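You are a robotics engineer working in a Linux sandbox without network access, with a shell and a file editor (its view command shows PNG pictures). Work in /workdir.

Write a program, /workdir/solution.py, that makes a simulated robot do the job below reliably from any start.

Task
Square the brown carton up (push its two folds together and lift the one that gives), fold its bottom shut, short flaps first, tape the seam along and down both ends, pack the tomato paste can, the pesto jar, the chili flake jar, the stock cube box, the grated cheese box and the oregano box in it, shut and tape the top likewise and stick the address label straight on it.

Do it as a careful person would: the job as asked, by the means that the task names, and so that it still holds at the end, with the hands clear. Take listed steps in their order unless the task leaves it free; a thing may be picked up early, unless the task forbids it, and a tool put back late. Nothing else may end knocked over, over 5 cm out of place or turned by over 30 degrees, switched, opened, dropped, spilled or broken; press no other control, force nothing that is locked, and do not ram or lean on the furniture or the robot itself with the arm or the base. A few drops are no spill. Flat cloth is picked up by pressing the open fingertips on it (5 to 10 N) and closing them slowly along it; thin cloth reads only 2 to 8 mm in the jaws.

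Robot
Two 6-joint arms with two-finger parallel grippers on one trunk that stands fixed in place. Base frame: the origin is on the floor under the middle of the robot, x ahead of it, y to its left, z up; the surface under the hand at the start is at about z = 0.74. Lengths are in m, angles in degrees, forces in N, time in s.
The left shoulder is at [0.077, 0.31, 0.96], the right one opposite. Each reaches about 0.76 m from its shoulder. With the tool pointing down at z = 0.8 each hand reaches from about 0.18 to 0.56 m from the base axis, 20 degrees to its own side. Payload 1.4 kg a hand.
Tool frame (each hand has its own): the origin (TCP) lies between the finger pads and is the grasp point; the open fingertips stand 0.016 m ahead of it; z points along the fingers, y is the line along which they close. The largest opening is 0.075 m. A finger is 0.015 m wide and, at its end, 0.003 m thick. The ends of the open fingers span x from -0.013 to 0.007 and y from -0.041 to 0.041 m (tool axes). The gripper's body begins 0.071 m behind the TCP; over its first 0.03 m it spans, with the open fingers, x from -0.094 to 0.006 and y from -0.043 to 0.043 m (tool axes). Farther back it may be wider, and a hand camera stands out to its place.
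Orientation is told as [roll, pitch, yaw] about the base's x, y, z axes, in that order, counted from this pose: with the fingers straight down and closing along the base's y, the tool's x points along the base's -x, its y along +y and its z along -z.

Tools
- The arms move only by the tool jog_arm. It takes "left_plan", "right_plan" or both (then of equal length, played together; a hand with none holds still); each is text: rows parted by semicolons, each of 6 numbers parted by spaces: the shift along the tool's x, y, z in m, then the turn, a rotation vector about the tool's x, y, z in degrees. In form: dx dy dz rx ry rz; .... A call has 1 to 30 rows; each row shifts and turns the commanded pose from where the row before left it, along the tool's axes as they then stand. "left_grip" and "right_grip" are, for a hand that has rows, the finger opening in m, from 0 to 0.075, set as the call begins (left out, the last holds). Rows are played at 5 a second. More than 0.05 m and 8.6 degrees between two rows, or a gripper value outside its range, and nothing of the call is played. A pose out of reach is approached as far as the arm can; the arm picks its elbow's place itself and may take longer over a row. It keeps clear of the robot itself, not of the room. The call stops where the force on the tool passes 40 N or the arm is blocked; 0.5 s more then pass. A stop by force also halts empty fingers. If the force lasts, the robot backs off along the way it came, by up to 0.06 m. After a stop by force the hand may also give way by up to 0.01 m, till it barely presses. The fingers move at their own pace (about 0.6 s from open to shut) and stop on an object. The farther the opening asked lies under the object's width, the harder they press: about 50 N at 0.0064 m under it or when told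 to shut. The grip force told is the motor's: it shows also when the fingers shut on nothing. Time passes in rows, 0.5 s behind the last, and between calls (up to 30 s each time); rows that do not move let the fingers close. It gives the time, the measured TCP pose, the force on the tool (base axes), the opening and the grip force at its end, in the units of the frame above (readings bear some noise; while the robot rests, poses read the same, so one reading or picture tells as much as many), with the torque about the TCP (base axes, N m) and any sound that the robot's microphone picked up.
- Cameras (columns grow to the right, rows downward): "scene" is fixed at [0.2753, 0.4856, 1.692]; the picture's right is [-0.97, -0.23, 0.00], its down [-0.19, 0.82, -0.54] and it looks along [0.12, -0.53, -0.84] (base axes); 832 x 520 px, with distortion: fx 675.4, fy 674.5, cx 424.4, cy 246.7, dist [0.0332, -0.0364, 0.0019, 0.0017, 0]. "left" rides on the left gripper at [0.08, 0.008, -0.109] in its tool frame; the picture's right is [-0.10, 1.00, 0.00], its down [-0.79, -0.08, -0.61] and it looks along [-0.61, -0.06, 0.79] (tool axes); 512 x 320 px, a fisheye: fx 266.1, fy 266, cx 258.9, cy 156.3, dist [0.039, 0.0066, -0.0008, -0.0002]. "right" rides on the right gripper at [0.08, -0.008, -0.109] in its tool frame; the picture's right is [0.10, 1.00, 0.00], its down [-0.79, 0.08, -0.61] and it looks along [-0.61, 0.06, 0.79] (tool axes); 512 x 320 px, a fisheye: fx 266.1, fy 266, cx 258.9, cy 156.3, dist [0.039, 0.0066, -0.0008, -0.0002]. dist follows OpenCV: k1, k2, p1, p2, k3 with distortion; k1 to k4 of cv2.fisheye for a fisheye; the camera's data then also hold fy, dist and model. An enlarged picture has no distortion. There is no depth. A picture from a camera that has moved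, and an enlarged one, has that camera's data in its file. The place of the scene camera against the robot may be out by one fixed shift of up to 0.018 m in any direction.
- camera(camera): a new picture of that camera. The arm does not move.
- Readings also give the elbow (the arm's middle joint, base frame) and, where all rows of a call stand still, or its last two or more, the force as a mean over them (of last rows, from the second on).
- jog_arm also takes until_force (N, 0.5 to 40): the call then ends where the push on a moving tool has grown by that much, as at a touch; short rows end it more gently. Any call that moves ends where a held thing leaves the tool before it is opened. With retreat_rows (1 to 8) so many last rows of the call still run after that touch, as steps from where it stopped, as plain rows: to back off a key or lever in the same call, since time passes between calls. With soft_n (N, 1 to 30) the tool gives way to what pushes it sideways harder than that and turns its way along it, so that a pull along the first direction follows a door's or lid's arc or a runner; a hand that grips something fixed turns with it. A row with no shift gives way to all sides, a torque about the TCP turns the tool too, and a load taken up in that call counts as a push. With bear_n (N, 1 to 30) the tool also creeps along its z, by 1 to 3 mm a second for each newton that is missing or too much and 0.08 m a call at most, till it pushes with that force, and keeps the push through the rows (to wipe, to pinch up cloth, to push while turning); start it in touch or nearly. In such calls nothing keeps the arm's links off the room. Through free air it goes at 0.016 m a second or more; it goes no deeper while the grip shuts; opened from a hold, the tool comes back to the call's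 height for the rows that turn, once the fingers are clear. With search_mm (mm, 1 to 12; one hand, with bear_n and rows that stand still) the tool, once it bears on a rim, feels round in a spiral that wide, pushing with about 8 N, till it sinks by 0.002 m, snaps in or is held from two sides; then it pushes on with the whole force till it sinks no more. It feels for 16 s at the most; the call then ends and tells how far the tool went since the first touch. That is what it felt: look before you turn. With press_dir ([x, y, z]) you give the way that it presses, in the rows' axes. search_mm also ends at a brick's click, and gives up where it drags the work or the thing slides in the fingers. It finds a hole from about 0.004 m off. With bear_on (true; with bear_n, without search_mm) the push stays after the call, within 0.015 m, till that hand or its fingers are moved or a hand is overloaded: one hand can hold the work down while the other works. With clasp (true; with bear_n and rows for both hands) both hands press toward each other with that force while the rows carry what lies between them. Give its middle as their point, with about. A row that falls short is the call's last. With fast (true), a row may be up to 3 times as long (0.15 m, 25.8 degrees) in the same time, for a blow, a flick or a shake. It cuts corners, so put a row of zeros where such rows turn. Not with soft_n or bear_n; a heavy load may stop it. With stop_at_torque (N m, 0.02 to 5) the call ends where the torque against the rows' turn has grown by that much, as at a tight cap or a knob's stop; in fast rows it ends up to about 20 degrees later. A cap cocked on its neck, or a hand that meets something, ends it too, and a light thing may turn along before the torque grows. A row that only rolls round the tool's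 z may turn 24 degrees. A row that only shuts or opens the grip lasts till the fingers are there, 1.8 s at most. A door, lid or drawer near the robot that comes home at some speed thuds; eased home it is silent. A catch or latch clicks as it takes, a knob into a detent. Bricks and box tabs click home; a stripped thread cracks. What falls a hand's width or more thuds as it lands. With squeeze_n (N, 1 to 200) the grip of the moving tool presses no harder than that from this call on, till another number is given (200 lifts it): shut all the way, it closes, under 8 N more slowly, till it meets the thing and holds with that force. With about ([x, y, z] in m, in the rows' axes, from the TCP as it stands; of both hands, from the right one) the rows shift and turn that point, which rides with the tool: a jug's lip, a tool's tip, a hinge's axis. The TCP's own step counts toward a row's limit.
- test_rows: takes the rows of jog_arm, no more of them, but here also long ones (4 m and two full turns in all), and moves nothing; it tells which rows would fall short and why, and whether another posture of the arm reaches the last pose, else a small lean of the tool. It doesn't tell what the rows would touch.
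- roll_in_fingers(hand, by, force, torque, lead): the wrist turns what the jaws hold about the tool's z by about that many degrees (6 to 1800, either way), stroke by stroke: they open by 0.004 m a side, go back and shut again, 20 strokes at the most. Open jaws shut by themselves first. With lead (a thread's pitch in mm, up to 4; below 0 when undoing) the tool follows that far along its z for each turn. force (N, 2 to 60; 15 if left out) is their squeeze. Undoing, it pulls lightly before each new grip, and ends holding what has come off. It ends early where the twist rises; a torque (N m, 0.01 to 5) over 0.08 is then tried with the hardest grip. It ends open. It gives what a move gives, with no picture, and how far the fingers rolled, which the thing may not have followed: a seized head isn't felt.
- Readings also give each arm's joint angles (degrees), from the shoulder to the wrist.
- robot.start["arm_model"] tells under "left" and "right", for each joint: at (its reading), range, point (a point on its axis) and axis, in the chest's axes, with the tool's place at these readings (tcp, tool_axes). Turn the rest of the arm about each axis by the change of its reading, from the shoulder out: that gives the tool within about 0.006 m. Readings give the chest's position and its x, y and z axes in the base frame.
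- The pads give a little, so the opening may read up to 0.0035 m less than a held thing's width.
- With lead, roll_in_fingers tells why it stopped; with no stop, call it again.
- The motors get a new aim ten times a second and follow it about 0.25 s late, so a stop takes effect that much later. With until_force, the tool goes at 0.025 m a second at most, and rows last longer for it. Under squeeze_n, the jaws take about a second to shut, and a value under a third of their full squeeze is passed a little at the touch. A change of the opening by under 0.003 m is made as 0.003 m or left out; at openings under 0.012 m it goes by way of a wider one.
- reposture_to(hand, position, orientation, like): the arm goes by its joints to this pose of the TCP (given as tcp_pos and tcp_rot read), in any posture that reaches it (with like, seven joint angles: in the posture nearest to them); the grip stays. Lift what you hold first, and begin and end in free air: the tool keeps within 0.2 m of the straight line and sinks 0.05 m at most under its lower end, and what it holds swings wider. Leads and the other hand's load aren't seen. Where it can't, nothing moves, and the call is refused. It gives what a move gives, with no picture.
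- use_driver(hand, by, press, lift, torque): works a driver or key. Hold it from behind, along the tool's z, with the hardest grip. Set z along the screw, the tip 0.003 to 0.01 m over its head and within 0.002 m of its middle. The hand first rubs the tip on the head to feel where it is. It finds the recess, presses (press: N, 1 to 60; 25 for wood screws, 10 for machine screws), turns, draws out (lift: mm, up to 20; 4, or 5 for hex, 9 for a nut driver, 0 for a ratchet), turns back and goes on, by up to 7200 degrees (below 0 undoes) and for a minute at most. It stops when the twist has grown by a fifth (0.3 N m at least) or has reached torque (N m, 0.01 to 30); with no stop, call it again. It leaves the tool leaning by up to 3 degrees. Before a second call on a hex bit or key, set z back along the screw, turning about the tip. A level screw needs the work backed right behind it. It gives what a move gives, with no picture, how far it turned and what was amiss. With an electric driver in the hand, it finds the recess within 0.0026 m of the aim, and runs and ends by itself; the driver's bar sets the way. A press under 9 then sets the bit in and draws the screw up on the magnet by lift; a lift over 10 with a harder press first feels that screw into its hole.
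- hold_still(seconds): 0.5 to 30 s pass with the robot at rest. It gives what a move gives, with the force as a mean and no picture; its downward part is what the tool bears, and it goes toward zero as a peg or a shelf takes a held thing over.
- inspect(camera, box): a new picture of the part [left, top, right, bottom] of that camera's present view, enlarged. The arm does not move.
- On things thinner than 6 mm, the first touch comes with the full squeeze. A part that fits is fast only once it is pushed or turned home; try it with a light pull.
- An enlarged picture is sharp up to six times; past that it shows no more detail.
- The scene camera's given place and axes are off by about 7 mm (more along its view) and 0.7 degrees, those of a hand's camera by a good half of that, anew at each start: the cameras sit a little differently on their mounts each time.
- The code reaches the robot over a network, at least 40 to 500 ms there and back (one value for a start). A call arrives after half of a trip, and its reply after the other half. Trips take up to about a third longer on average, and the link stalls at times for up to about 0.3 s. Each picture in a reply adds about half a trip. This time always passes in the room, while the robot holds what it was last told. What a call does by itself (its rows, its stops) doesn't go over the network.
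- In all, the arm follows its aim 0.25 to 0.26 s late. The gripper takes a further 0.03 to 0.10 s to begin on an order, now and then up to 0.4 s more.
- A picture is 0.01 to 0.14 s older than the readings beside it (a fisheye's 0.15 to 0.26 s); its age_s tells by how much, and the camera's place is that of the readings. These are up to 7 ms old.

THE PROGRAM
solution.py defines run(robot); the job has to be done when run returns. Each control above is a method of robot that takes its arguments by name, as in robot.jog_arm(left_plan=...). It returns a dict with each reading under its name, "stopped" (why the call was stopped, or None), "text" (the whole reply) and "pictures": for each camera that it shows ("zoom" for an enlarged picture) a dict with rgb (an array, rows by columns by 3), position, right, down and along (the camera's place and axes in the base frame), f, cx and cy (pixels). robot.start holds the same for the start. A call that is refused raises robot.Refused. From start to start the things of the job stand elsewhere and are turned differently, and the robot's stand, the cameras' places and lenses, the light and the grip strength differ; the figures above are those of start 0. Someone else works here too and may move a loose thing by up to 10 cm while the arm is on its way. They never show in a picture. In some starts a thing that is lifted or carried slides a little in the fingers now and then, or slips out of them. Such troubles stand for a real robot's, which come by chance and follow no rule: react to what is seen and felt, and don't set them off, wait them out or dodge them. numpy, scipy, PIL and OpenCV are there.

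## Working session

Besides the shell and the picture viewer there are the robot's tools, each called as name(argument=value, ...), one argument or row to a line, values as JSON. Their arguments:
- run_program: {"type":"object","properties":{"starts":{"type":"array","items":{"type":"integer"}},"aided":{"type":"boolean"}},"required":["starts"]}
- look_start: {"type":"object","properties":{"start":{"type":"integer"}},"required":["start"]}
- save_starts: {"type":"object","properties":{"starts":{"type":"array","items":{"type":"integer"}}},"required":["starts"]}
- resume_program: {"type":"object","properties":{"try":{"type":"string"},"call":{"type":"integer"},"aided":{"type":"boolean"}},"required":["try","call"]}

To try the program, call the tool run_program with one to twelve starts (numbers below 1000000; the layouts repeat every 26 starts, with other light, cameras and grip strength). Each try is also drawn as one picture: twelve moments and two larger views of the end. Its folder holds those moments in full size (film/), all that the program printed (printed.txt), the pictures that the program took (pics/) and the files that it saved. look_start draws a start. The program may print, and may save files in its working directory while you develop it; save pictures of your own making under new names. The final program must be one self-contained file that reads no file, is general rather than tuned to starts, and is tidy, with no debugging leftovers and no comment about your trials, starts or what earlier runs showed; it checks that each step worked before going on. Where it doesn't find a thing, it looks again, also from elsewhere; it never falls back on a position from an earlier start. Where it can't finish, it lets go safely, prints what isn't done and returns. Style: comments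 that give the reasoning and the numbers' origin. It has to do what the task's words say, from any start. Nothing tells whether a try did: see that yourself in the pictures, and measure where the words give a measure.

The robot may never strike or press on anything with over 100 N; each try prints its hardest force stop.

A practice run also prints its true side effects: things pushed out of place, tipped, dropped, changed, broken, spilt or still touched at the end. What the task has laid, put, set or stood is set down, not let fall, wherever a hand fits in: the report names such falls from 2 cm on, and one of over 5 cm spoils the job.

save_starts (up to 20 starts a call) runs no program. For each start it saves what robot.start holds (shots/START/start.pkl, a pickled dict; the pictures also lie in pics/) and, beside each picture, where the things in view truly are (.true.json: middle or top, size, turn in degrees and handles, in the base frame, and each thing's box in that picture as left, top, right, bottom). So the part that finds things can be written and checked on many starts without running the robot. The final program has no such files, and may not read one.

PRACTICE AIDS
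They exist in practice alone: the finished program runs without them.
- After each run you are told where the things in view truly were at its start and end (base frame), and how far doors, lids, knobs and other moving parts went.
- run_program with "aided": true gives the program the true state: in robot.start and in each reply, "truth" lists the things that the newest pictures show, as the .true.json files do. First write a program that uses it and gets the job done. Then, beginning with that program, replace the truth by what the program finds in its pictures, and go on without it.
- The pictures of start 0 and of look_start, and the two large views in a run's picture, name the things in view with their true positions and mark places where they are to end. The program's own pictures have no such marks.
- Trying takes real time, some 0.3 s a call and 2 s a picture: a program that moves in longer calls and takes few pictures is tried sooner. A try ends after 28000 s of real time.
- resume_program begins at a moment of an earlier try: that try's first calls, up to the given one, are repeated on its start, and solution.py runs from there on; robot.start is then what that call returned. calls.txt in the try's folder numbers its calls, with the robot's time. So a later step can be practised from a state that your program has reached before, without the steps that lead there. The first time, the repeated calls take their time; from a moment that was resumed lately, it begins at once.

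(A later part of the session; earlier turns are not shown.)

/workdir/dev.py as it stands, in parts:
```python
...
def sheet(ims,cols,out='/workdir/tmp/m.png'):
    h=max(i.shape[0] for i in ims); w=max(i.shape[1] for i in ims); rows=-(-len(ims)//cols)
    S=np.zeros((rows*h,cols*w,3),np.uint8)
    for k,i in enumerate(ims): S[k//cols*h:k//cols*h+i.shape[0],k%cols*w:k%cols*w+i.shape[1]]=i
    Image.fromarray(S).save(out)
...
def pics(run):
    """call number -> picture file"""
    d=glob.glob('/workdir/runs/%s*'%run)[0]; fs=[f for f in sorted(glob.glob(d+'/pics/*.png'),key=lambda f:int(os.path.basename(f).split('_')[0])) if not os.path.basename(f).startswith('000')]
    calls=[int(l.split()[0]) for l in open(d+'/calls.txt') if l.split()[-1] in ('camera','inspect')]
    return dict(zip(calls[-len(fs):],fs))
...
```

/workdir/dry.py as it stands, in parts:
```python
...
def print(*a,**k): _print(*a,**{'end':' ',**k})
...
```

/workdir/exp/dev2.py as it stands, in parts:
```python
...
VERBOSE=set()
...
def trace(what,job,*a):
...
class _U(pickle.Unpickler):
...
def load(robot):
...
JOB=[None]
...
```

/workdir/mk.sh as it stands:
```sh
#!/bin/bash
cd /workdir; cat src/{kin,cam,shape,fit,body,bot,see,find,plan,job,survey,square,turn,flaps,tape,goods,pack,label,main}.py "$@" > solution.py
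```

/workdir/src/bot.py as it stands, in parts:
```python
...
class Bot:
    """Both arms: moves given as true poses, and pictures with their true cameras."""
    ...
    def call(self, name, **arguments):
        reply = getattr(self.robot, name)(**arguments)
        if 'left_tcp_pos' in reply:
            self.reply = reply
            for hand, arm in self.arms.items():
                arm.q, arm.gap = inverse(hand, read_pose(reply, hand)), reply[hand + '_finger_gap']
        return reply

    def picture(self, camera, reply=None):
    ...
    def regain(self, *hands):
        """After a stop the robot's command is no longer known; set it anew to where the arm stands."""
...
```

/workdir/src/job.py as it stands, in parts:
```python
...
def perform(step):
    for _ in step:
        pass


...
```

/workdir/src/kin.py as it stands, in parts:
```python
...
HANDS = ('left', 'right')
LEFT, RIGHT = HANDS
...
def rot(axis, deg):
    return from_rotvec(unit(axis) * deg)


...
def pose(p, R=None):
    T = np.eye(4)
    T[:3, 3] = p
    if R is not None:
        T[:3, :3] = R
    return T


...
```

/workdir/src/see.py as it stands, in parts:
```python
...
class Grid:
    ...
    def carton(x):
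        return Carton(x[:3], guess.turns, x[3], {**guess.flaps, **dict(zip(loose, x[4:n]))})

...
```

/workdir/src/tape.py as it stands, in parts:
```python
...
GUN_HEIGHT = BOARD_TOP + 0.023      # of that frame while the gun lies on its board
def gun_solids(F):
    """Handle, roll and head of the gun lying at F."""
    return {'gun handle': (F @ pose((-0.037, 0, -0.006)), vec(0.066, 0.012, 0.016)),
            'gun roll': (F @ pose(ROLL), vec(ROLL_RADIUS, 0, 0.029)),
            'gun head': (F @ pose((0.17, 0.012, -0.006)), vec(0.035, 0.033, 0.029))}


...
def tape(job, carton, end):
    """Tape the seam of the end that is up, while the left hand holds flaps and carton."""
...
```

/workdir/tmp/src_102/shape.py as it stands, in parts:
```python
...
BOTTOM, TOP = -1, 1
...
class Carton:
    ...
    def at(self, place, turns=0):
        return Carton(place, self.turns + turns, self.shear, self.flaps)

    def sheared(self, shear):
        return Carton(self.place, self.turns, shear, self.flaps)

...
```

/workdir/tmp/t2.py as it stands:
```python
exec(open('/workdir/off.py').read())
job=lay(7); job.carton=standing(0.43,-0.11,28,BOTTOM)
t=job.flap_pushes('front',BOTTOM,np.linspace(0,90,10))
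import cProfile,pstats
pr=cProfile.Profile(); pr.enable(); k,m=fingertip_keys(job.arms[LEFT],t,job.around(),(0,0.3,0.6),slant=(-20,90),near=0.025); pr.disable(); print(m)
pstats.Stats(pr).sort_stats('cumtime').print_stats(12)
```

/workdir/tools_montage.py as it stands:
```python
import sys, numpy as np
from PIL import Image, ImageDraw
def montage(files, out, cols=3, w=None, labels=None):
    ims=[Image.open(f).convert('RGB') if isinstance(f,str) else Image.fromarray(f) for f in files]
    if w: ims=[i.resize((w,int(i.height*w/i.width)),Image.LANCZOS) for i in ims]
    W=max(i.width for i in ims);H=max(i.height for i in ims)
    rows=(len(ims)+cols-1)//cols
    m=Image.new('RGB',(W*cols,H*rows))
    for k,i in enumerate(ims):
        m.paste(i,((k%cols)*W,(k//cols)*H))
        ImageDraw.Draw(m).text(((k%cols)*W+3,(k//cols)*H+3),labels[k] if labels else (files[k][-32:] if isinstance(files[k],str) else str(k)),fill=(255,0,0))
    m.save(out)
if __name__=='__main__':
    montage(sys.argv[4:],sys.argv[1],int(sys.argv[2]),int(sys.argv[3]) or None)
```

resume_program(
  try="101_start61",
  call=100,
  aided=true,
)

```text
start 61: the program ran to its end; ended at 359 s after 69 calls; force stops 0; side effects: none; picture: runs/103_start61/film.png
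truly, at the start (base frame, m): brown carton middle [0.481, -0.006, 0.742], turned -71.0 degrees; tomato paste can middle [0.365, 0.324, 0.78], turned -99.0 degrees; brown carton inside top [0.439, -0.02, 0.828], turned -71.0 degrees; pesto jar middle [0.463, 0.316, 0.782], turned -94.0 degrees; chili flake jar middle [0.56, 0.309, 0.784], turned -89.0 degrees; stock cube box middle [0.357, 0.224, 0.764], turned -95.0 degrees; grated cheese box middle [0.455, 0.217, 0.778], turned -90.0 degrees; oregano box middle [0.553, 0.209, 0.774], turned -96.0 degrees; address label middle [0.573, -0.378, 0.815], turned -72.0 degrees; brown carton left bottom flap middle [0.384, -0.002, 0.749], turned to 0.0 degrees (shut 90.0, open 0.0); brown carton front bottom flap middle [0.392, -0.036, 0.742], turned to 0.0 degrees (shut 90.0, open 0.0); goods board middle [0.459, 0.267, 0.744], turned -94.0 degrees; brown carton left wall middle [0.47, 0.028, 0.749], turned to 2.0 degrees (shut 90.0, open 0.0); brown carton back bottom flap middle [0.447, -0.197, 0.752], turned to 0.0 degrees (shut 90.0, open 0.0); brown carton back wall middle [0.536, -0.167, 0.752], turned to 178.0 degrees (shut 90.0, open 0.0); brown carton left top flap middle [0.555, 0.057, 0.749], turned to 0.0 degrees (shut 90.0, open 0.0)
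truly, at the end (base frame, m): brown carton middle [0.481, -0.006, 0.742], turned -71.0 degrees; tomato paste can middle [0.374, 0.323, 0.78], turned 48.0 degrees; brown carton inside top [0.439, -0.02, 0.828], turned -71.0 degrees; pesto jar middle [0.454, 0.424, 0.773], turned 90.0 degrees; chili flake jar middle [0.56, 0.309, 0.784], turned -89.0 degrees; stock cube box middle [0.357, 0.224, 0.764], turned -95.0 degrees; grated cheese box middle [0.455, 0.217, 0.778], turned -90.0 degrees; oregano box middle [0.553, 0.209, 0.774], turned -96.0 degrees; address label middle [0.573, -0.378, 0.815], turned -72.0 degrees; goods board middle [0.459, 0.267, 0.744], turned -94.0 degrees; red tape gun middle [0.389, -0.48, 0.778], turned 75.0 degrees; blue t-shirt middle [0.647, 0.505, 0.784], its own corners (two of the hem, then the upper outer ends) [[0.759, 0.508, 0.743], [0.645, 0.505, 0.741], [0.747, 0.576, 0.741], [0.723, 0.445, 0.741]], the middle of its top edge [0.524, 0.536, 0.743], 12% lying open; packing board middle [0.389, -0.479, 0.744], turned -105.0 degrees; brown carton right bottom flap middle [0.462, -0.229, 0.745], turned to -0.0 degrees (shut 90.0, open 0.0); brown carton back bottom flap middle [0.447, -0.197, 0.752], turned to 0.0 degrees (shut 90.0, open 0.0); label feeder middle [0.598, -0.37, 0.777], turned -72.0 degrees
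truly, parts that move: brown carton left bottom flap turns from 90 (shut) to 0 (open) degrees: 0 at the start, 0 to 0 on the way, 0 at the end; brown carton front bottom flap turns from 90 (shut) to 0 (open) degrees: 0 at the start, 0 to 0 on the way, 0 at the end; brown carton left wall turns from 90 (shut) to 0 (open) degrees: 2 at the start, 2 to 2 on the way, 2 at the end; brown carton back bottom flap turns from 90 (shut) to 0 (open) degrees: 0 at the start, 0 to 0 on the way, 0 at the end; brown carton back wall turns from 90 (shut) to 0 (open) degrees: 178 at the start, 178 to 178 on the way, 178 at the end; brown carton left top flap turns from 90 (shut) to 0 (open) degrees: 0 at the start, 0 to 0 on the way, 0 at the end; brown carton front top flap turns from 90 (shut) to 0 (open) degrees: 0 at the start, 0 to 0 on the way, 0 at the end; brown carton back top flap turns from 90 (shut) to 0 (open) degrees: 0 at the start, 0 to 0 on the way, 0 at the end
```

```bash
cd /workdir && grep -v "^ *stock\|^ *grate\|^ *orega\|locate\|bands" runs/103_start61/out.txt | cut -c1-200; grep -i "side eff" runs/096_start5[67]/*.txt | head -3; sed -n 1,3p runs/096_start57/printed.txt
```

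```text
resume 101_start61/ck_196.10_0.4241.pkl 0.23
== fall: call 115 t 226 cpu 1
[oregano 58 e0,4]    stock 358,228,764 83 66,42,30 true 357,224,764 -95.0
    tomat 368,325,776 84 62,53,53 true 367,327,776 -15.0
    pesto 458,322,776 -99 66,54,54 true 462,320,776 179.0
    chili 560,312,784 -0 42,0,70 true 560,309,784 -89.0
115 restage tomato paste can 0.289 0.171
[glance roll 42 d3,1]121 grip -0.5 (-2.25,0.315,0.804)
129 put -0.8 (0.268,-0.603,0.964)
131 restage pesto jar 0.332 0.219
[glance roll 44 d3,-1]137 grip 0.8 (-2.39,2.26,0.901)
145 put 0.4 (0.582,-0.18,2.44)
147 restage pesto jar 0.000979 0.138
[glance roll 50 d0,2]153 grip -0.7 (-0.43,0.222,3.5)
161 put -0.7 (0.0084,1.67,4.02)
[chili 55 e-6,6][grated 62 e0,3][pesto 58 e0,5][stock 47 e-1,5][tomato 48 e-1,4][oregano 46 e-1,3]    stock 356,229,764 82 66,42,30 true 357,224,764 -95.0
    tomat 373,327,780 -0 53,0,62 true 374,323,780 48.0
    pesto 454,429,773 0 54,0,66 true 454,424,773 90.0
    chili 554,315,784 -0 42,0,70 true 560,309,784 -89.0
```

resume_program(
  try="101_start56",
  call=96,
  aided=true,
)

```text
start 56: the program ran to its end; ended at 323 s after 55 calls; force stops 0; side effects: none; picture: runs/104_start56/film.png
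truly, at the start (base frame, m): tomato paste can middle [0.588, 0.262, 0.78], turned 90.0 degrees; brown carton inside top [0.445, 0.06, 0.828], turned -90.0 degrees; pesto jar middle [0.49, 0.254, 0.782], turned 95.0 degrees; chili flake jar middle [0.392, 0.246, 0.784], turned 100.0 degrees; stock cube box middle [0.58, 0.362, 0.764], turned 94.0 degrees; grated cheese box middle [0.482, 0.354, 0.778], turned 99.0 degrees; oregano box middle [0.384, 0.346, 0.774], turned 93.0 degrees; address label middle [0.604, -0.345, 0.815], turned -90.0 degrees; brown carton back bottom flap middle [0.396, -0.11, 0.752], turned to 0.0 degrees (shut 90.0, open 0.0); brown carton front bottom flap middle [0.396, 0.06, 0.742], turned to 0.0 degrees (shut 90.0, open 0.0); brown carton left bottom flap middle [0.4, 0.095, 0.749], turned to 0.0 degrees (shut 90.0, open 0.0); brown carton back wall middle [0.49, -0.11, 0.752], turned to 178.0 degrees (shut 90.0, open 0.0); brown carton left wall middle [0.49, 0.095, 0.749], turned to 2.0 degrees (shut 90.0, open 0.0); brown carton back top flap middle [0.584, -0.11, 0.752], turned to 0.0 degrees (shut 90.0, open 0.0); brown carton front top flap middle [0.584, 0.06, 0.742], turned to 0.0 degrees (shut 90.0, open 0.0); brown carton left top flap middle [0.58, 0.095, 0.749], turned to 0.0 degrees (shut 90.0, open 0.0)
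truly, at the end (base frame, m): brown carton middle [0.49, 0.06, 0.742], turned -90.0 degrees; tomato paste can middle [0.588, 0.262, 0.78], turned 90.0 degrees; brown carton inside top [0.445, 0.06, 0.828], turned -90.0 degrees; pesto jar middle [0.476, 0.247, 0.782], turned 63.0 degrees; chili flake jar middle [0.429, 0.469, 0.775], turned 106.0 degrees; stock cube box middle [0.58, 0.362, 0.764], turned 94.0 degrees; grated cheese box middle [0.482, 0.354, 0.778], turned 99.0 degrees; oregano box middle [0.384, 0.346, 0.774], turned 93.0 degrees; address label middle [0.604, -0.345, 0.815], turned -90.0 degrees; goods board middle [0.486, 0.304, 0.744], turned 95.0 degrees; red tape gun middle [0.42, -0.435, 0.778], turned 90.0 degrees; packing board middle [0.42, -0.435, 0.744], turned -90.0 degrees; blue t-shirt middle [0.697, 0.555, 0.784], its own corners (two of the hem, then the upper outer ends) [[0.809, 0.558, 0.743], [0.695, 0.555, 0.741], [0.797, 0.626, 0.741], [0.773, 0.495, 0.741]], the middle of its top edge [0.574, 0.586, 0.743], 12% lying open; brown carton left bottom flap middle [0.4, 0.095, 0.749], turned to 0.0 degrees (shut 90.0, open 0.0); brown carton left wall middle [0.49, 0.095, 0.749], turned to 2.0 degrees (shut 90.0, open 0.0); brown carton front bottom flap middle [0.396, 0.06, 0.742], turned to 0.0 degrees (shut 90.0, open 0.0)
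truly, parts that move: brown carton back bottom flap turns from 90 (shut) to 0 (open) degrees: 0 at the start, 0 to 0 on the way, 0 at the end; brown carton front bottom flap turns from 90 (shut) to 0 (open) degrees: 0 at the start, 0 to 0 on the way, 0 at the end; brown carton left bottom flap turns from 90 (shut) to 0 (open) degrees: 0 at the start, 0 to 0 on the way, 0 at the end; brown carton back wall turns from 90 (shut) to 0 (open) degrees: 178 at the start, 178 to 178 on the way, 178 at the end; brown carton left wall turns from 90 (shut) to 0 (open) degrees: 2 at the start, 2 to 2 on the way, 2 at the end; brown carton back top flap turns from 90 (shut) to 0 (open) degrees: 0 at the start, 0 to 0 on the way, 0 at the end; brown carton front top flap turns from 90 (shut) to 0 (open) degrees: 0 at the start, 0 to 0 on the way, 0 at the end; brown carton left top flap turns from 90 (shut) to 0 (open) degrees: 0 at the start, 0 to 0 on the way, 0 at the end
```

resume_program(
  try="102_start74",
  call=559,
  aided=true,
)

```text
start 74: the program ran to its end; ended at 1233 s after 93 calls; force stops 0; side effects: none; picture: runs/105_start74/film.png
truly, at the start (base frame, m): brown carton middle [0.527, 0.022, 0.742], turned -102.0 degrees; tomato paste can middle [0.45, 0.368, 0.78], turned -95.0 degrees; brown carton inside top [0.483, 0.031, 0.828], turned -102.0 degrees; pesto jar middle [0.548, 0.369, 0.782], turned -90.0 degrees; chili flake jar middle [0.646, 0.37, 0.784], turned -85.0 degrees; stock cube box middle [0.451, 0.268, 0.764], turned -91.0 degrees; grated cheese box middle [0.549, 0.269, 0.778], turned -86.0 degrees; oregano box middle [0.647, 0.27, 0.774], turned -92.0 degrees; address label middle [0.624, -0.358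, 0.815], turned -74.0 degrees; brown carton back bottom flap middle [0.399, -0.124, 0.752], turned to 0.0 degrees (shut 90.0, open 0.0); brown carton right bottom flap middle [0.395, -0.159, 0.745], turned to -0.0 degrees (shut 90.0, open 0.0); brown carton front bottom flap middle [0.435, 0.042, 0.742], turned to 0.0 degrees (shut 90.0, open 0.0); brown carton left bottom flap middle [0.447, 0.075, 0.749], turned to 0.0 degrees (shut 90.0, open 0.0); brown carton back wall middle [0.491, -0.144, 0.752], turned to 178.0 degrees (shut 90.0, open 0.0); brown carton left wall middle [0.535, 0.056, 0.749], turned to 2.0 degrees (shut 90.0, open 0.0); brown carton back top flap middle [0.582, -0.164, 0.752], turned to 0.0 degrees (shut 90.0, open 0.0)
truly, at the end (base frame, m): brown carton middle [0.614, -0.047, 0.792], turned -73.0 degrees; address label middle [0.624, -0.358, 0.815], turned -74.0 degrees; red tape gun middle [0.469, -0.445, 0.778], turned 84.0 degrees; packing board middle [0.468, -0.464, 0.744], turned -94.0 degrees; goods board middle [0.548, 0.319, 0.744], turned -90.0 degrees; brown carton right top flap middle [0.554, -0.152, 0.839], turned to 89.9 degrees (shut 90.0, open 0.0); brown carton back top flap middle [0.491, -0.093, 0.843], turned to 90.2 degrees (shut 90.0, open 0.0); brown carton back wall middle [0.45, -0.106, 0.792], turned to 92.2 degrees (shut 90.0, open 0.0); brown carton right wall middle [0.568, -0.193, 0.792], turned to 87.8 degrees (shut 90.0, open 0.0)
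truly, parts that move: brown carton back bottom flap turns from 90 (shut) to 0 (open) degrees: 0 at the start, 0 to 90.3 on the way, 90 at the end; brown carton right bottom flap turns from 90 (shut) to 0 (open) degrees: -0 at the start, -0 to 147.4 on the way, 89.7 at the end; brown carton front bottom flap turns from 90 (shut) to 0 (open) degrees: 0 at the start, 0 to 90.3 on the way, 90 at the end; brown carton left bottom flap turns from 90 (shut) to 0 (open) degrees: 0 at the start, -1.2 to 147.4 on the way, 89.7 at the end; brown carton back wall turns from 90 (shut) to 0 (open) degrees: 178 at the start, 45 to 178 on the way, 92.2 at the end; brown carton left wall turns from 90 (shut) to 0 (open) degrees: 2 at the start, 2 to 135 on the way, 87.8 at the end; brown carton back top flap turns from 90 (shut) to 0 (open) degrees: 0 at the start, 0 to 90.3 on the way, 90.2 at the end; brown carton left top flap turns from 90 (shut) to 0 (open) degrees: 0 at the start, 0 to 106.6 on the way, 89.9 at the end
```

```bash
cd /workdir; grep -v "^ *stock\|^ *grate\|^ *orega\|locate\|bands" runs/104_start56/out.txt | cut -c1-200; cut -c1-700 runs/105_start74/out.txt | head -30
```

```text
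resume 101_start56/ck_196.50_0.4353.pkl 0.13
== fall: call 112 t 230 cpu 2
[oregano 76 e1,4]    stock 579,367,764 93 66,42,30 true 580,362,764 94.0
    tomat 588,267,780 -0 53,0,62 true 588,262,780 90.0
    pesto 490,257,776 90 66,54,54 true 486,254,776 -1.0
    chili 422,245,784 0 42,0,70 true 422,241,784 105.0
112 restage chili flake jar 0.00801 0.000264
[glance 42 42 d0,2]118 grip -1.7 (2.25,-0.626,0.556)
126 put -1.7 (1.45,1.71,2.54)
128 restage pesto jar 0.96 0.117
[glance roll 26 d-5,-5]134 grip -0.4 (2.21,0.44,0.3)
142 put -0.4 (0.264,-1.32,-0.0458)
[chili 47 e-1,5][grated 64 e0,6][pesto 60 e-1,8][stock 61 e-1,7][tomato 35 e4,2][oregano 41 e0,6]    stock 579,369,764 93 66,42,30 true 580,362,764 94.0
    tomat 592,264,780 -0 53,0,62 true 588,262,780 90.0
    pesto 475,255,782 0 54,0,66 true 476,247,782 63.0
    chili 428,474,775 -0 42,0,70 true 429,469,775 106.0
resume 102_start74/ck_1069.20_0.4136.pkl 0.29
resume 102_start74/ck_1069.20_0.4136.pkl 0.29
[tape 72]563 tape (0.452,-0.0615,13.3) -1.31
563 slide (0.541,-0.09,18) 0.686
567 felt {3.18e-05 -0.0018}
569   spy k3 518,-85,16 sh88 90,90,90,90/52,89,52,89 t0 -4,-1,-2 -12,1,2
570   spy k3 535,-91,17 sh88 90,90,90,90/52,89,52,89 t0 -5,0,-2 -14,1,2
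574 LOOK87 114,114 k3 534,-75,18 sh87 90,90,90,90/54,89,51,90 
574 tape (0.534,-0.0754,17.8) 0.824
576   spy k3 532,-76,17 sh88 90,90,90,90/90,90,90,90 t0 -1,6,0 -2,-3,1
[glance 72 73 d1,-1]-3,-4,7F1,2,-10 | 0,-1,0F1,2,-8 | -1,-1,0F1,2,-7 | 2,-3,8F11,8,-11 | 0,-3,2F14,10,-15 | -3,0,0F12,17,-15 | -4,0,-2F13,16,-15 | -1,1,0F12,15,-14 | -1,1,-2F10,14,-12 | 0,1,-2F7,12,-9 | 5,-3,1F8,5,-8 | 1,-1,3F10,7,-11 | 2,2,1F6,4,-7 | -2,0,0F10,7,-10 | -4,-2,-1F8,6,-13 | 1,-5,1F11,7,-20 | 3,-4,2F11,6,-21 | 598   spy k3 532,-76,17 sh88 90,90,90,90/90,90,90,90 t0 -1,6,-1 0,-11,2
0,-8,3F10,3,-20 | -2,-8,4F10,2,-20 | -2,-6,4F6,1,-15 | -2,-1,4F5,0,-14 | -1,-1,3F2,1,-12 | 0,-1,4F0,1,-10 | 0,3,3F1,0,-11 | 2,4,2F-1,1,-10 | 1,3,2F0,1,-8 | 0,3,3F0,0,-5 | 1,3,4F0,0,0 | 0,2,0F1,-1,0 | 1,1,0F0,0,0 | 0,-1,3F0,0,0 | 0,0,1F1,0,0 | 615   spy k3 532,-76,18 sh88 90,90,90,90/90,90,90,90 t0 0,-2,0 -2,-3,5
-1,-2,2F1,-1,0 | -2,-3,1F2,-3,0 | -1,-3,1F2,-5,0 | -1,-3,1F3,-6,-1 | 1,-3,0F3,-6,0 | 1,-2,0F3,-6,0 | 1,-3,1F3,-6,0 | 1,-2,1F3,-6,0 | 0,-2,0F3,-6,0 | 0,-2,1F4,-7,-1 | 0,-3,1F4,-7,-1 | 3,0,-1F2,-3,0 | 630   spy k3 532,-77,18 sh88 90,90,90,90/90,90,90,90 t0 0,-3,0 -2,-2,4
-1,-2,0F0,-1,0 | -1,-2,2F2,-2,-1 | 0,-2,0F2,-1,-1 | 1,-2,0F2,-1,-1 | 3,0,3F2,-1,-2 | 0,-2,2F3,-1,-3 | -1,-1,-3F1,-1,-1 | <640 snap>-2,-2,4F0,1,-5 | 0,0,2F1,1,-6 | 0,0,0F0,1,-5 | 651 LOOK86 73,0 k3 534,-77,17 sh87 90,90,90,90/90,90,90,90 
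== 17 tape the top: call 651 t 1227 cpu 8
END
```

```bash
cd /workdir && cat >> exp/dev2.py <<'E'
def load_from(robot,run,stage):
    """A stage's checkpoint, with the arms as they stand now."""
    import glob
    job=next(j for j in (_U(open(f,'rb')).load() for f in glob.glob('/workdir/runs/%s/ck_*.pkl'%run)) if j.stage==stage)
    job.bot.robot=robot; job.__dict__.setdefault('doubted',{}); job.__dict__.setdefault('setbacks',[]); JOB[0]=job
    job.bot.call('hold_still',seconds=0.5); job.bot.regain(*HANDS)
    return job
E
cat > exp/t5.py <<'E'
@guarded
def run(robot):
    job=load_from(robot,'102_start74',17); VERBOSE.update(('steer','spy'))
    job.carton=job.carton.at((0.501,-0.112,7)).sheared(86.); job.gun=pose((0.47,-0.518,GUN_HEIGHT),rot(Z,90.2)@np.diag([1.,-1,-1])); job.things.update(gun_solids(job.gun))
    _st=Bot.steer
    def steer(self,paths,*a,**k):
        try: _st(self,paths,*a,**k)
        finally:
            if len(paths.get(RIGHT,()))==14: self.picture('scene'); self.picture(LEFT); self.picture(RIGHT); trace('spy',job)
    Bot.steer=steer
    perform(tape(job,job.carton,TOP))
E
./mk.sh exp/dev2.py exp/t5.py
```

```text
(no output)
```

resume_program(
  try="102_start74",
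  call=598,
  aided=true,
)

```text
start 74: the program ran to its end; ended at 1265 s after 83 calls; force stops 1, the hardest at 60 N; side effects: none; picture: runs/106_start74/film.png
truly, at the start (base frame, m): brown carton middle [0.527, 0.022, 0.742], turned -102.0 degrees; tomato paste can middle [0.45, 0.368, 0.78], turned -95.0 degrees; brown carton inside top [0.483, 0.031, 0.828], turned -102.0 degrees; pesto jar middle [0.548, 0.369, 0.782], turned -90.0 degrees; chili flake jar middle [0.646, 0.37, 0.784], turned -85.0 degrees; stock cube box middle [0.451, 0.268, 0.764], turned -91.0 degrees; grated cheese box middle [0.549, 0.269, 0.778], turned -86.0 degrees; oregano box middle [0.647, 0.27, 0.774], turned -92.0 degrees; address label middle [0.624, -0.358, 0.815], turned -74.0 degrees; brown carton back bottom flap middle [0.399, -0.124, 0.752], turned to 0.0 degrees (shut 90.0, open 0.0); brown carton right bottom flap middle [0.395, -0.159, 0.745], turned to -0.0 degrees (shut 90.0, open 0.0); brown carton front bottom flap middle [0.435, 0.042, 0.742], turned to 0.0 degrees (shut 90.0, open 0.0); brown carton left bottom flap middle [0.447, 0.075, 0.749], turned to 0.0 degrees (shut 90.0, open 0.0); brown carton back wall middle [0.491, -0.144, 0.752], turned to 178.0 degrees (shut 90.0, open 0.0); brown carton left wall middle [0.535, 0.056, 0.749], turned to 2.0 degrees (shut 90.0, open 0.0); brown carton back top flap middle [0.582, -0.164, 0.752], turned to 0.0 degrees (shut 90.0, open 0.0)
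truly, at the end (base frame, m): brown carton middle [0.586, -0.101, 0.792], turned -84.0 degrees; address label middle [0.624, -0.358, 0.815], turned -74.0 degrees; brown carton left top flap middle [0.493, -0.035, 0.839], turned to 89.9 degrees (shut 90.0, open 0.0); brown carton left wall middle [0.487, 0.008, 0.792], turned to 87.8 degrees (shut 90.0, open 0.0); brown carton right top flap middle [0.507, -0.192, 0.839], turned to 89.9 degrees (shut 90.0, open 0.0); brown carton right wall middle [0.513, -0.234, 0.792], turned to 87.8 degrees (shut 90.0, open 0.0); brown carton back top flap middle [0.457, -0.121, 0.843], turned to 90.2 degrees (shut 90.0, open 0.0); red tape gun middle [0.46, -0.471, 0.778], turned 89.0 degrees; brown carton front top flap middle [0.543, -0.105, 0.843], turned to 90.2 degrees (shut 90.0, open 0.0); brown carton back wall middle [0.414, -0.126, 0.792], turned to 92.2 degrees (shut 90.0, open 0.0); packing board middle [0.468, -0.464, 0.744], turned -94.0 degrees; label feeder middle [0.649, -0.351, 0.777], turned -74.0 degrees; goods board middle [0.548, 0.319, 0.744], turned -90.0 degrees; red napkin middle [0.719, -0.559, 0.758], its own corners [[0.714, -0.644, 0.741], [0.632, -0.525, 0.741], [0.662, -0.513, 0.741], [0.818, -0.526, 0.741]], 29% lying open
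truly, parts that move: brown carton back bottom flap turns from 90 (shut) to 0 (open) degrees: 0 at the start, 0 to 0 on the way, 0 at the end; brown carton right bottom flap turns from 90 (shut) to 0 (open) degrees: -0 at the start, -0 to 89.8 on the way, 89.8 at the end; brown carton front bottom flap turns from 90 (shut) to 0 (open) degrees: 0 at the start, 0 to 90 on the way, 90 at the end; brown carton left bottom flap turns from 90 (shut) to 0 (open) degrees: 0 at the start, 0 to 89.7 on the way, 89.7 at the end; brown carton back wall turns from 90 (shut) to 0 (open) degrees: 178 at the start, 92.2 to 178 on the way, 92.2 at the end; brown carton left wall turns from 90 (shut) to 0 (open) degrees: 2 at the start, 2 to 87.8 on the way, 87.8 at the end; brown carton back top flap turns from 90 (shut) to 0 (open) degrees: 0 at the start, 0 to 90.3 on the way, 90.2 at the end; brown carton left top flap turns from 90 (shut) to 0 (open) degrees: 88.9 at the start, 88.9 to 90 on the way, 89.9 at the end
```

```bash
cd /workdir; cut -c1-700 runs/106_start74/out.txt | head -8; python3 -c "
from dev import *
P=pics('106_start74'); cs=sorted(P); print(cs); sheet([cv2.resize(np.array(Image.open(P[c]).convert('RGB')),(512,320)) for c in cs[1:4]],3)"
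```

```text
564   spy k3 500,-113,6 sh88 90,90,90,90/90,90,90,90 t0 -1,4,1 0,0,0
[glance 76 75 d-1,1]1,0,2F0,0,-2 | -1,0,-2F0,0,1 | 0,0,3F0,0,-3 | 1,0,5F9,4,-9 | 2,-1,1F5,2,-5 | 2,1,0F-2,6,0 | -2,0,-3F0,6,-1 | -3,0,-2F3,8,-4 | -1,0,0F5,9,-6 | -1,1,-1F3,8,-4 | 5,-1,3F-1,0,0 | 2,-1,1F-2,0,1 | 0,1,2F2,1,-2 | -1,1,3F7,3,-6 | -6,0,-1F6,3,-10 | 1,-2,0F1,1,-10 | 3,-4,0F-2,0,-9 | 589   spy k3 500,-113,6 sh88 90,90,90,90/90,90,90,90 t0 -1,4,1 2,-6,0
589   spy k3 500,-113,6 sh88 90,90,90,90/90,90,90,90 t0 -1,4,1 2,-6,0
2,-6,1F-2,1,-9 | 0,-7,2F-3,1,-8 | -1,-3,1F-3,2,-8 | -4,-2,1F1,1,-11 | -1,1,1F-1,1,-10 | -2,2,1F0,1,-10 | 2,2,2F-1,1,-9 | 1,2,1F-1,1,-10 | 2,3,1F-1,1,-8 | 1,4,0F0,1,-5 | 1,2,1F0,0,0 | -2,1,0F1,-1,-1 | 1,0,2F0,0,0 | 0,-1,0F0,0,0 | 0,0,0F0,0,0 | 606   spy k3 500,-113,6 sh88 90,90,90,90/90,90,90,90 t0 -1,-2,0 0,0,2
-2,-1,-3F0,0,0 | -2,-3,0F1,-2,0 | -3,-3,2F2,-4,0 | -1,-3,2F2,-6,0 | 0,-3,1F2,-5,0 | 0,-3,0F2,-5,0 | 1,-3,0F1,-5,0 | 0,-3,0F2,-5,0 | 0,-3,-1F2,-5,0 | 0,-3,-1F1,-5,0 | 1,-3,1F2,-6,0 | 3,-2,1F0,-1,0 | 621   spy k3 500,-113,6 sh88 90,90,90,90/90,90,90,90 t0 0,0,0 -3,-3,0
-2,-3,-2F-1,0,1 | -1,-4,-1F0,0,1 | 1,-3,-1F0,-1,0 | 1,-3,1F0,-1,0 | 1,-2,2F0,-1,0 | 2,3,1F0,0,0 | 0,0,-3F0,0,1 | <631 snap>1,1,1F0,0,-1 | 1,0,0F0,0,-1 | 0,0,0F0,0,-1 | 642 LOOK91 102,-18 k3 502,-113,6 sh88 90,90,90,90/90,90,90,90 
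[598, 605, 626, 627, 628, 680, 681]
```

```bash
cd /workdir && ls && wc -l src/*.py && cat mk.sh && cat exp/t2.py && cat exp/dev2.py
```

```text
an.py
dev.py
dry.py
exp
last.sh
mk.sh
mk0.sh
off.py
old
outs.sh
par.sh
par2.sh
pics
runs
shots
show.sh
solution.py
src
start0
tmp
tools_edit.py
tools_montage.py
    99 src/body.py
   315 src/bot.py
    85 src/cam.py
    76 src/find.py
    96 src/fit.py
   117 src/flaps.py
   165 src/goods.py
   221 src/job.py
   191 src/kin.py
    97 src/label.py
    67 src/main.py
   216 src/pack.py
   113 src/plan.py
   200 src/see.py
   154 src/shape.py
   176 src/square.py
    82 src/survey.py
   190 src/tape.py
   195 src/turn.py
  2855 total
#!/bin/bash
cd /workdir; cat src/{kin,cam,shape,fit,body,bot,see,find,plan,job,survey,square,turn,flaps,tape,goods,pack,label,main}.py "$@" > solution.py
@guarded
def run(robot): go_on(robot)


# ---------------- dev helpers ----------------
import pickle, builtins, time, sys, json, traceback
np.set_printoptions(precision=3,suppress=True,linewidth=200)
def print(*a,**k):
    with open('out.txt','a') as f: builtins.print(*a,file=f,**k)
def mm(v,k=1000): return ','.join('%d'%round(x*k) for x in v)
_call=Bot.call
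def _logged(self,name,**k):
    r=_call(self,name,**k); self.n=getattr(self,'n',0)+1
    if not hasattr(self,'truth'): self.truth={t['name']:t for t in self.robot.start.get('truth',[])}
    if 'truth' in r: self.now={t['name']:t for t in r['truth']}; self.truth.update(self.now)
    for a in r:
        if 'reach' in a or 'short' in a: print('   !',self.n,a,r[a])
        elif ('sound' in a or 'heard' in a) and 'rip' not in str(r[a]): print('<%d %s>'%(self.n,str(r[a])[:24]),end='')
    if r.get('stopped'): print('   STOP',self.n,r['stopped'][:70]); self.stop={a:b for a,b in r.items() if a!='pictures'}
    return r
Bot.call=_logged
def true_state(job,near):
    """True carton (aided runs) as a Carton, tilt off that rest, from the newest truth."""
    T=getattr(job.bot,'now',{}); sh=near.shear; flaps=dict(near.flaps); names=[]
    if 'brown carton back wall' in T: sh=180-T['brown carton back wall']['now']
    for n in ('left wall','right wall'):
        if 'brown carton '+n in T: sh=T['brown carton '+n]['now']
    for w in WALLS:
        names.append('brown carton'+('' if w=='front' else ' %s wall'%w))
        for e,n in ((-1,'bottom'),(1,'top')):
            names.append('brown carton %s %s flap'%(w,n))
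            if names[-1] in T and 'now' in T[names[-1]]: flaps[w,e]=T[names[-1]]['now']
    if sum(n in T for n in names)<3: return None
    def res(x):
        P=carton_panels(near.T@small_pose(x*[1,1,1,100,100,100]),sh,flaps)
        return np.concatenate([p[0][:3,3]-T[n]['centre'] for n,p in zip(names,P) if n in T]+[x*1e-3])
    F=near.T@small_pose(least_squares(res,np.zeros(6)).x*[1,1,1,100,100,100])
    C=Carton((*F[:2,3],math.degrees(math.atan2(-F[0,0],F[1,0]))),near.turns,sh,flaps)
    return C,np.linalg.norm(rotvec(F[:3,:3]@C.T[:3,:3].T))
def state(C): return 'k%d %s,%.0f sh%.0f '%(C.turns,mm(C.place[:2]),C.place[2],C.shear)+'/'.join(','.join('%.0f'%C.angle(w,e) for w in WALLS) for e in (BOTTOM,TOP))
def off(C,t):
    if not t: return ''
    d=np.abs(np.r_[(C.place-t[0].place)*(250,250,.5),(C.shear-t[0].shear)/4,[(C.angle(*f)-t[0].angle(*f))/9 for f in FLAPS],t[1]/3])
    return '| TRUE '+state(t[0])+' t%.0f'%t[1] if d.max()>1 else ''
def exerted(arm,at=None):
    at=arm.goal.at if at is None else at
    J=jacobian(arm.hand,arm.q,apply(forward(arm.hand,arm.q),at))[:3]; w=vec(.1,.1,.1,1,1,1)
    tau=STIFFNESS*np.radians(arm.aim-arm.q)
    if arm.weight: tau=tau-arm.weight[0]*jacobian(arm.hand,arm.q,apply(forward(arm.hand,arm.q),arm.weight[1]))[2]
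    return np.linalg.lstsq(J.T*w[:,None],tau*w,rcond=None)[0]
VERBOSE=set()
def short(a):
    if isinstance(a,float): return '%.3g'%a
    if isinstance(a,dict): return '{'+' '.join(short(v) for v in a.values())+'}'
    if isinstance(a,(list,tuple,np.ndarray)): return '('+','.join(short(v) for v in a)+')'
    return str(a)
def keep_views(job,views,tag):
    pickle.dump(([{a:b for a,b in v.__dict__.items() if a not in('smooth','screens')} for v in views],getattr(job.bot,'now',None)),open('views_%04d_%s.pkl'%(job.bot.n,tag),'wb'))
def trace(what,job,*a):
    if what=='glance': print('[glance %s %d d%s]'%(a[0][:5],100*a[1],mm(a[2][:2])),end=''); return
    n=job.n if what=='steer' else job.bot.n
    if what=='steer' and 'steer' in VERBOSE: print(' '.join(mm(job.arms[h].miss(k))+'F'+mm(exerted(job.arms[h]),1) for h,k in zip(*a)),end=' | ')
    if what=='note': print(n,*map(short,a))
    if what=='found':
        name,score,T=a; t=job.bot.truth.get({'label':'address label','gun board':'packing board'}.get(name,name))
        print('[%s %d%s]'%(name.split()[0],100*score,' e'+mm(T[:2,3]-t['centre'][:2]) if t else ''),end='')
    if what=='carton':
        fits,views=a; _,sh,C=max(fits,key=first); keep_views(job,views,'carton'); t=true_state(job,C)
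        print(n,'LOOK%d'%(100*sh),mm([f[0] for f in fits],1),state(C),off(C,t))
    if what=='goods' and job.fall is not None: keep_views(job,a[0],'goods'); pickle.dump(a[1:],open('goods_%04d.pkl'%n,'wb')); save(job,'fall')
    if what=='over':
        views,sh,C=a; keep_views(job,views,'over'); pickle.dump((job.carton.place,job.carton.shear,job.carton.flaps),open('over_%04d.pkl'%n,'wb')); print('[over %d d%s]'%(100*sh,mm((C.place-job.carton.place)*(1,1,.001))),end='')
    if what=='spy' and 'spy' in VERBOSE:
        t=true_state(job,job.carton); print(n,'  spy',state(t[0])+' t%.0f'%t[1] if t else '',' '.join(mm(r.miss()) for r in job.arms.values()))
class _P(pickle.Pickler):
    def persistent_id(self,o): return 'C:'+o.__name__ if isinstance(o,type) and globals().get(o.__name__) is o and o.__module__==Job.__module__ else None
class _U(pickle.Unpickler):
    def persistent_load(self,p): return globals()[p[2:]]
def save(job,name):
    r,rep=job.bot.robot,job.bot.reply; job.bot.robot=None; job.bot.reply={k:v for k,v in rep.items() if k!='pictures'}
    with open('ck_%.2f_%.4f.pkl'%(rep['t'],rep['left_tcp_pos'][0]),'wb') as f: _P(f).dump(job)
    job.bot.robot,job.bot.reply=r,rep; print('== %s: call %d t %.0f cpu %.0f'%(name,job.bot.n,rep['t'],time.process_time()))
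def load(robot):
    import glob
    t,x=robot.start['t'],robot.start['left_tcp_pos'][0]
    if t==0: job=Job(robot); job.stage=0
    else:
        def d(f): a=f.split('ck_')[1][:-4].split('_'); return abs(float(a[0])-t)+300*abs(float(a[1])-x)
        f=min(sorted(glob.glob('/workdir/runs/*/ck_*.*_*.pkl'))[::-1],key=d); print('resume',f[14:],'%.2f'%d(f))
        job=_U(open(f,'rb')).load(); job.bot.robot=robot; job.bot.n0=job.bot.n; job.__dict__.setdefault('doubted',{}); job.__dict__.setdefault('setbacks',[]); job.__dict__.setdefault('taken',None); job.__dict__.setdefault('fall',None); job.packed={n:(F if isinstance(F,tuple) else (F,half_of(n))) for n,F in job.packed.items()}
    JOB[0]=job
    return job
def guarded(f):
    def run(robot):
        try: f(robot)
        except Exception as e: print('FAILED',repr(e)[:200],' < '.join('%s:%d'%(f.name,f.lineno) for f in traceback.extract_tb(e.__traceback__)[::-1][:7]))
    return run
def split_calls(when,rows=2,spy=True):
    """From now on, calls for which when(n) holds are sent a few rows at a time, with the readings printed."""
    play=Bot.play
    def parts(self,aims,grips=None,**o):
        if not when(self): return play(self,aims,grips,**o)
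        for i in range(0,max(map(len,aims.values())),rows):
            play(self,{h:q[i:i+rows] for h,q in aims.items()},grips,**o)
            s=' '.join('%s %s F%s R%s'%(h[0],mm(apply(self.arms[h].tool(),self.arms[h].goal.at)),mm(exerted(self.arms[h]),1),mm(self.reply[h+'_wrist_force'],1)) for h in aims)
            t=spy and true_state(JOB[0],JOB[0].carton)
            print('   ',i,s,state(t[0])[:22]+' t%.0f'%t[1] if t else '')
    Bot.play=parts
JOB=[None]
def go_on(robot,last=99):
    job=load(robot); S=stages(job)
    while job.stage<=min(last,len(S)-1):
        name,done,attempt=S[job.stage]; was=job.bot.__dict__.get('n')
        CHANCE.bit_generator.state=np.random.default_rng(0).bit_generator.state
        if not accomplish(job,done,attempt): print('GAVE UP',name); return job
        job.stage+=1
        if job.bot.n!=was: save(job,'%d %s'%(job.stage-1,name))
    job.park(*HANDS); print('END'); return job
_play0=Bot.play
def _play1(self,aims,grips=None,**o):
    was={h:self.arms[h].aim for h in aims}
    try: return _play0(self,aims,grips,**o)
    except Trouble as t:
        if not hasattr(self,'stop'): raise
        import re
        m=re.search(r'row (\d+)',str(t)); i=int(m.group(1)) if m else 1
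        for h,q in aims.items():
            q=[was[h]]+q
            print('    ',h[0],len(q)-1,'rows; aims',*[mm(a,1) for a in q[max(i-2,0):i+1]],'read',mm(self.stop[h+'_joint angles'],1),'tcp',mm(self.stop[h+'_tcp_pos']),'F',mm(self.stop[h+'_wrist_force'],1),'from',mm(q[0],1))
        raise
Bot.play=_play1
def load_from(robot,run,stage):
    """A stage's checkpoint, with the arms as they stand now."""
    import glob
    job=next(j for j in (_U(open(f,'rb')).load() for f in glob.glob('/workdir/runs/%s/ck_*.pkl'%run)) if j.stage==stage)
    job.bot.robot=robot; job.__dict__.setdefault('doubted',{}); job.__dict__.setdefault('setbacks',[]); JOB[0]=job
    job.bot.call('hold_still',seconds=0.5); job.bot.regain(*HANDS)
    return job
```

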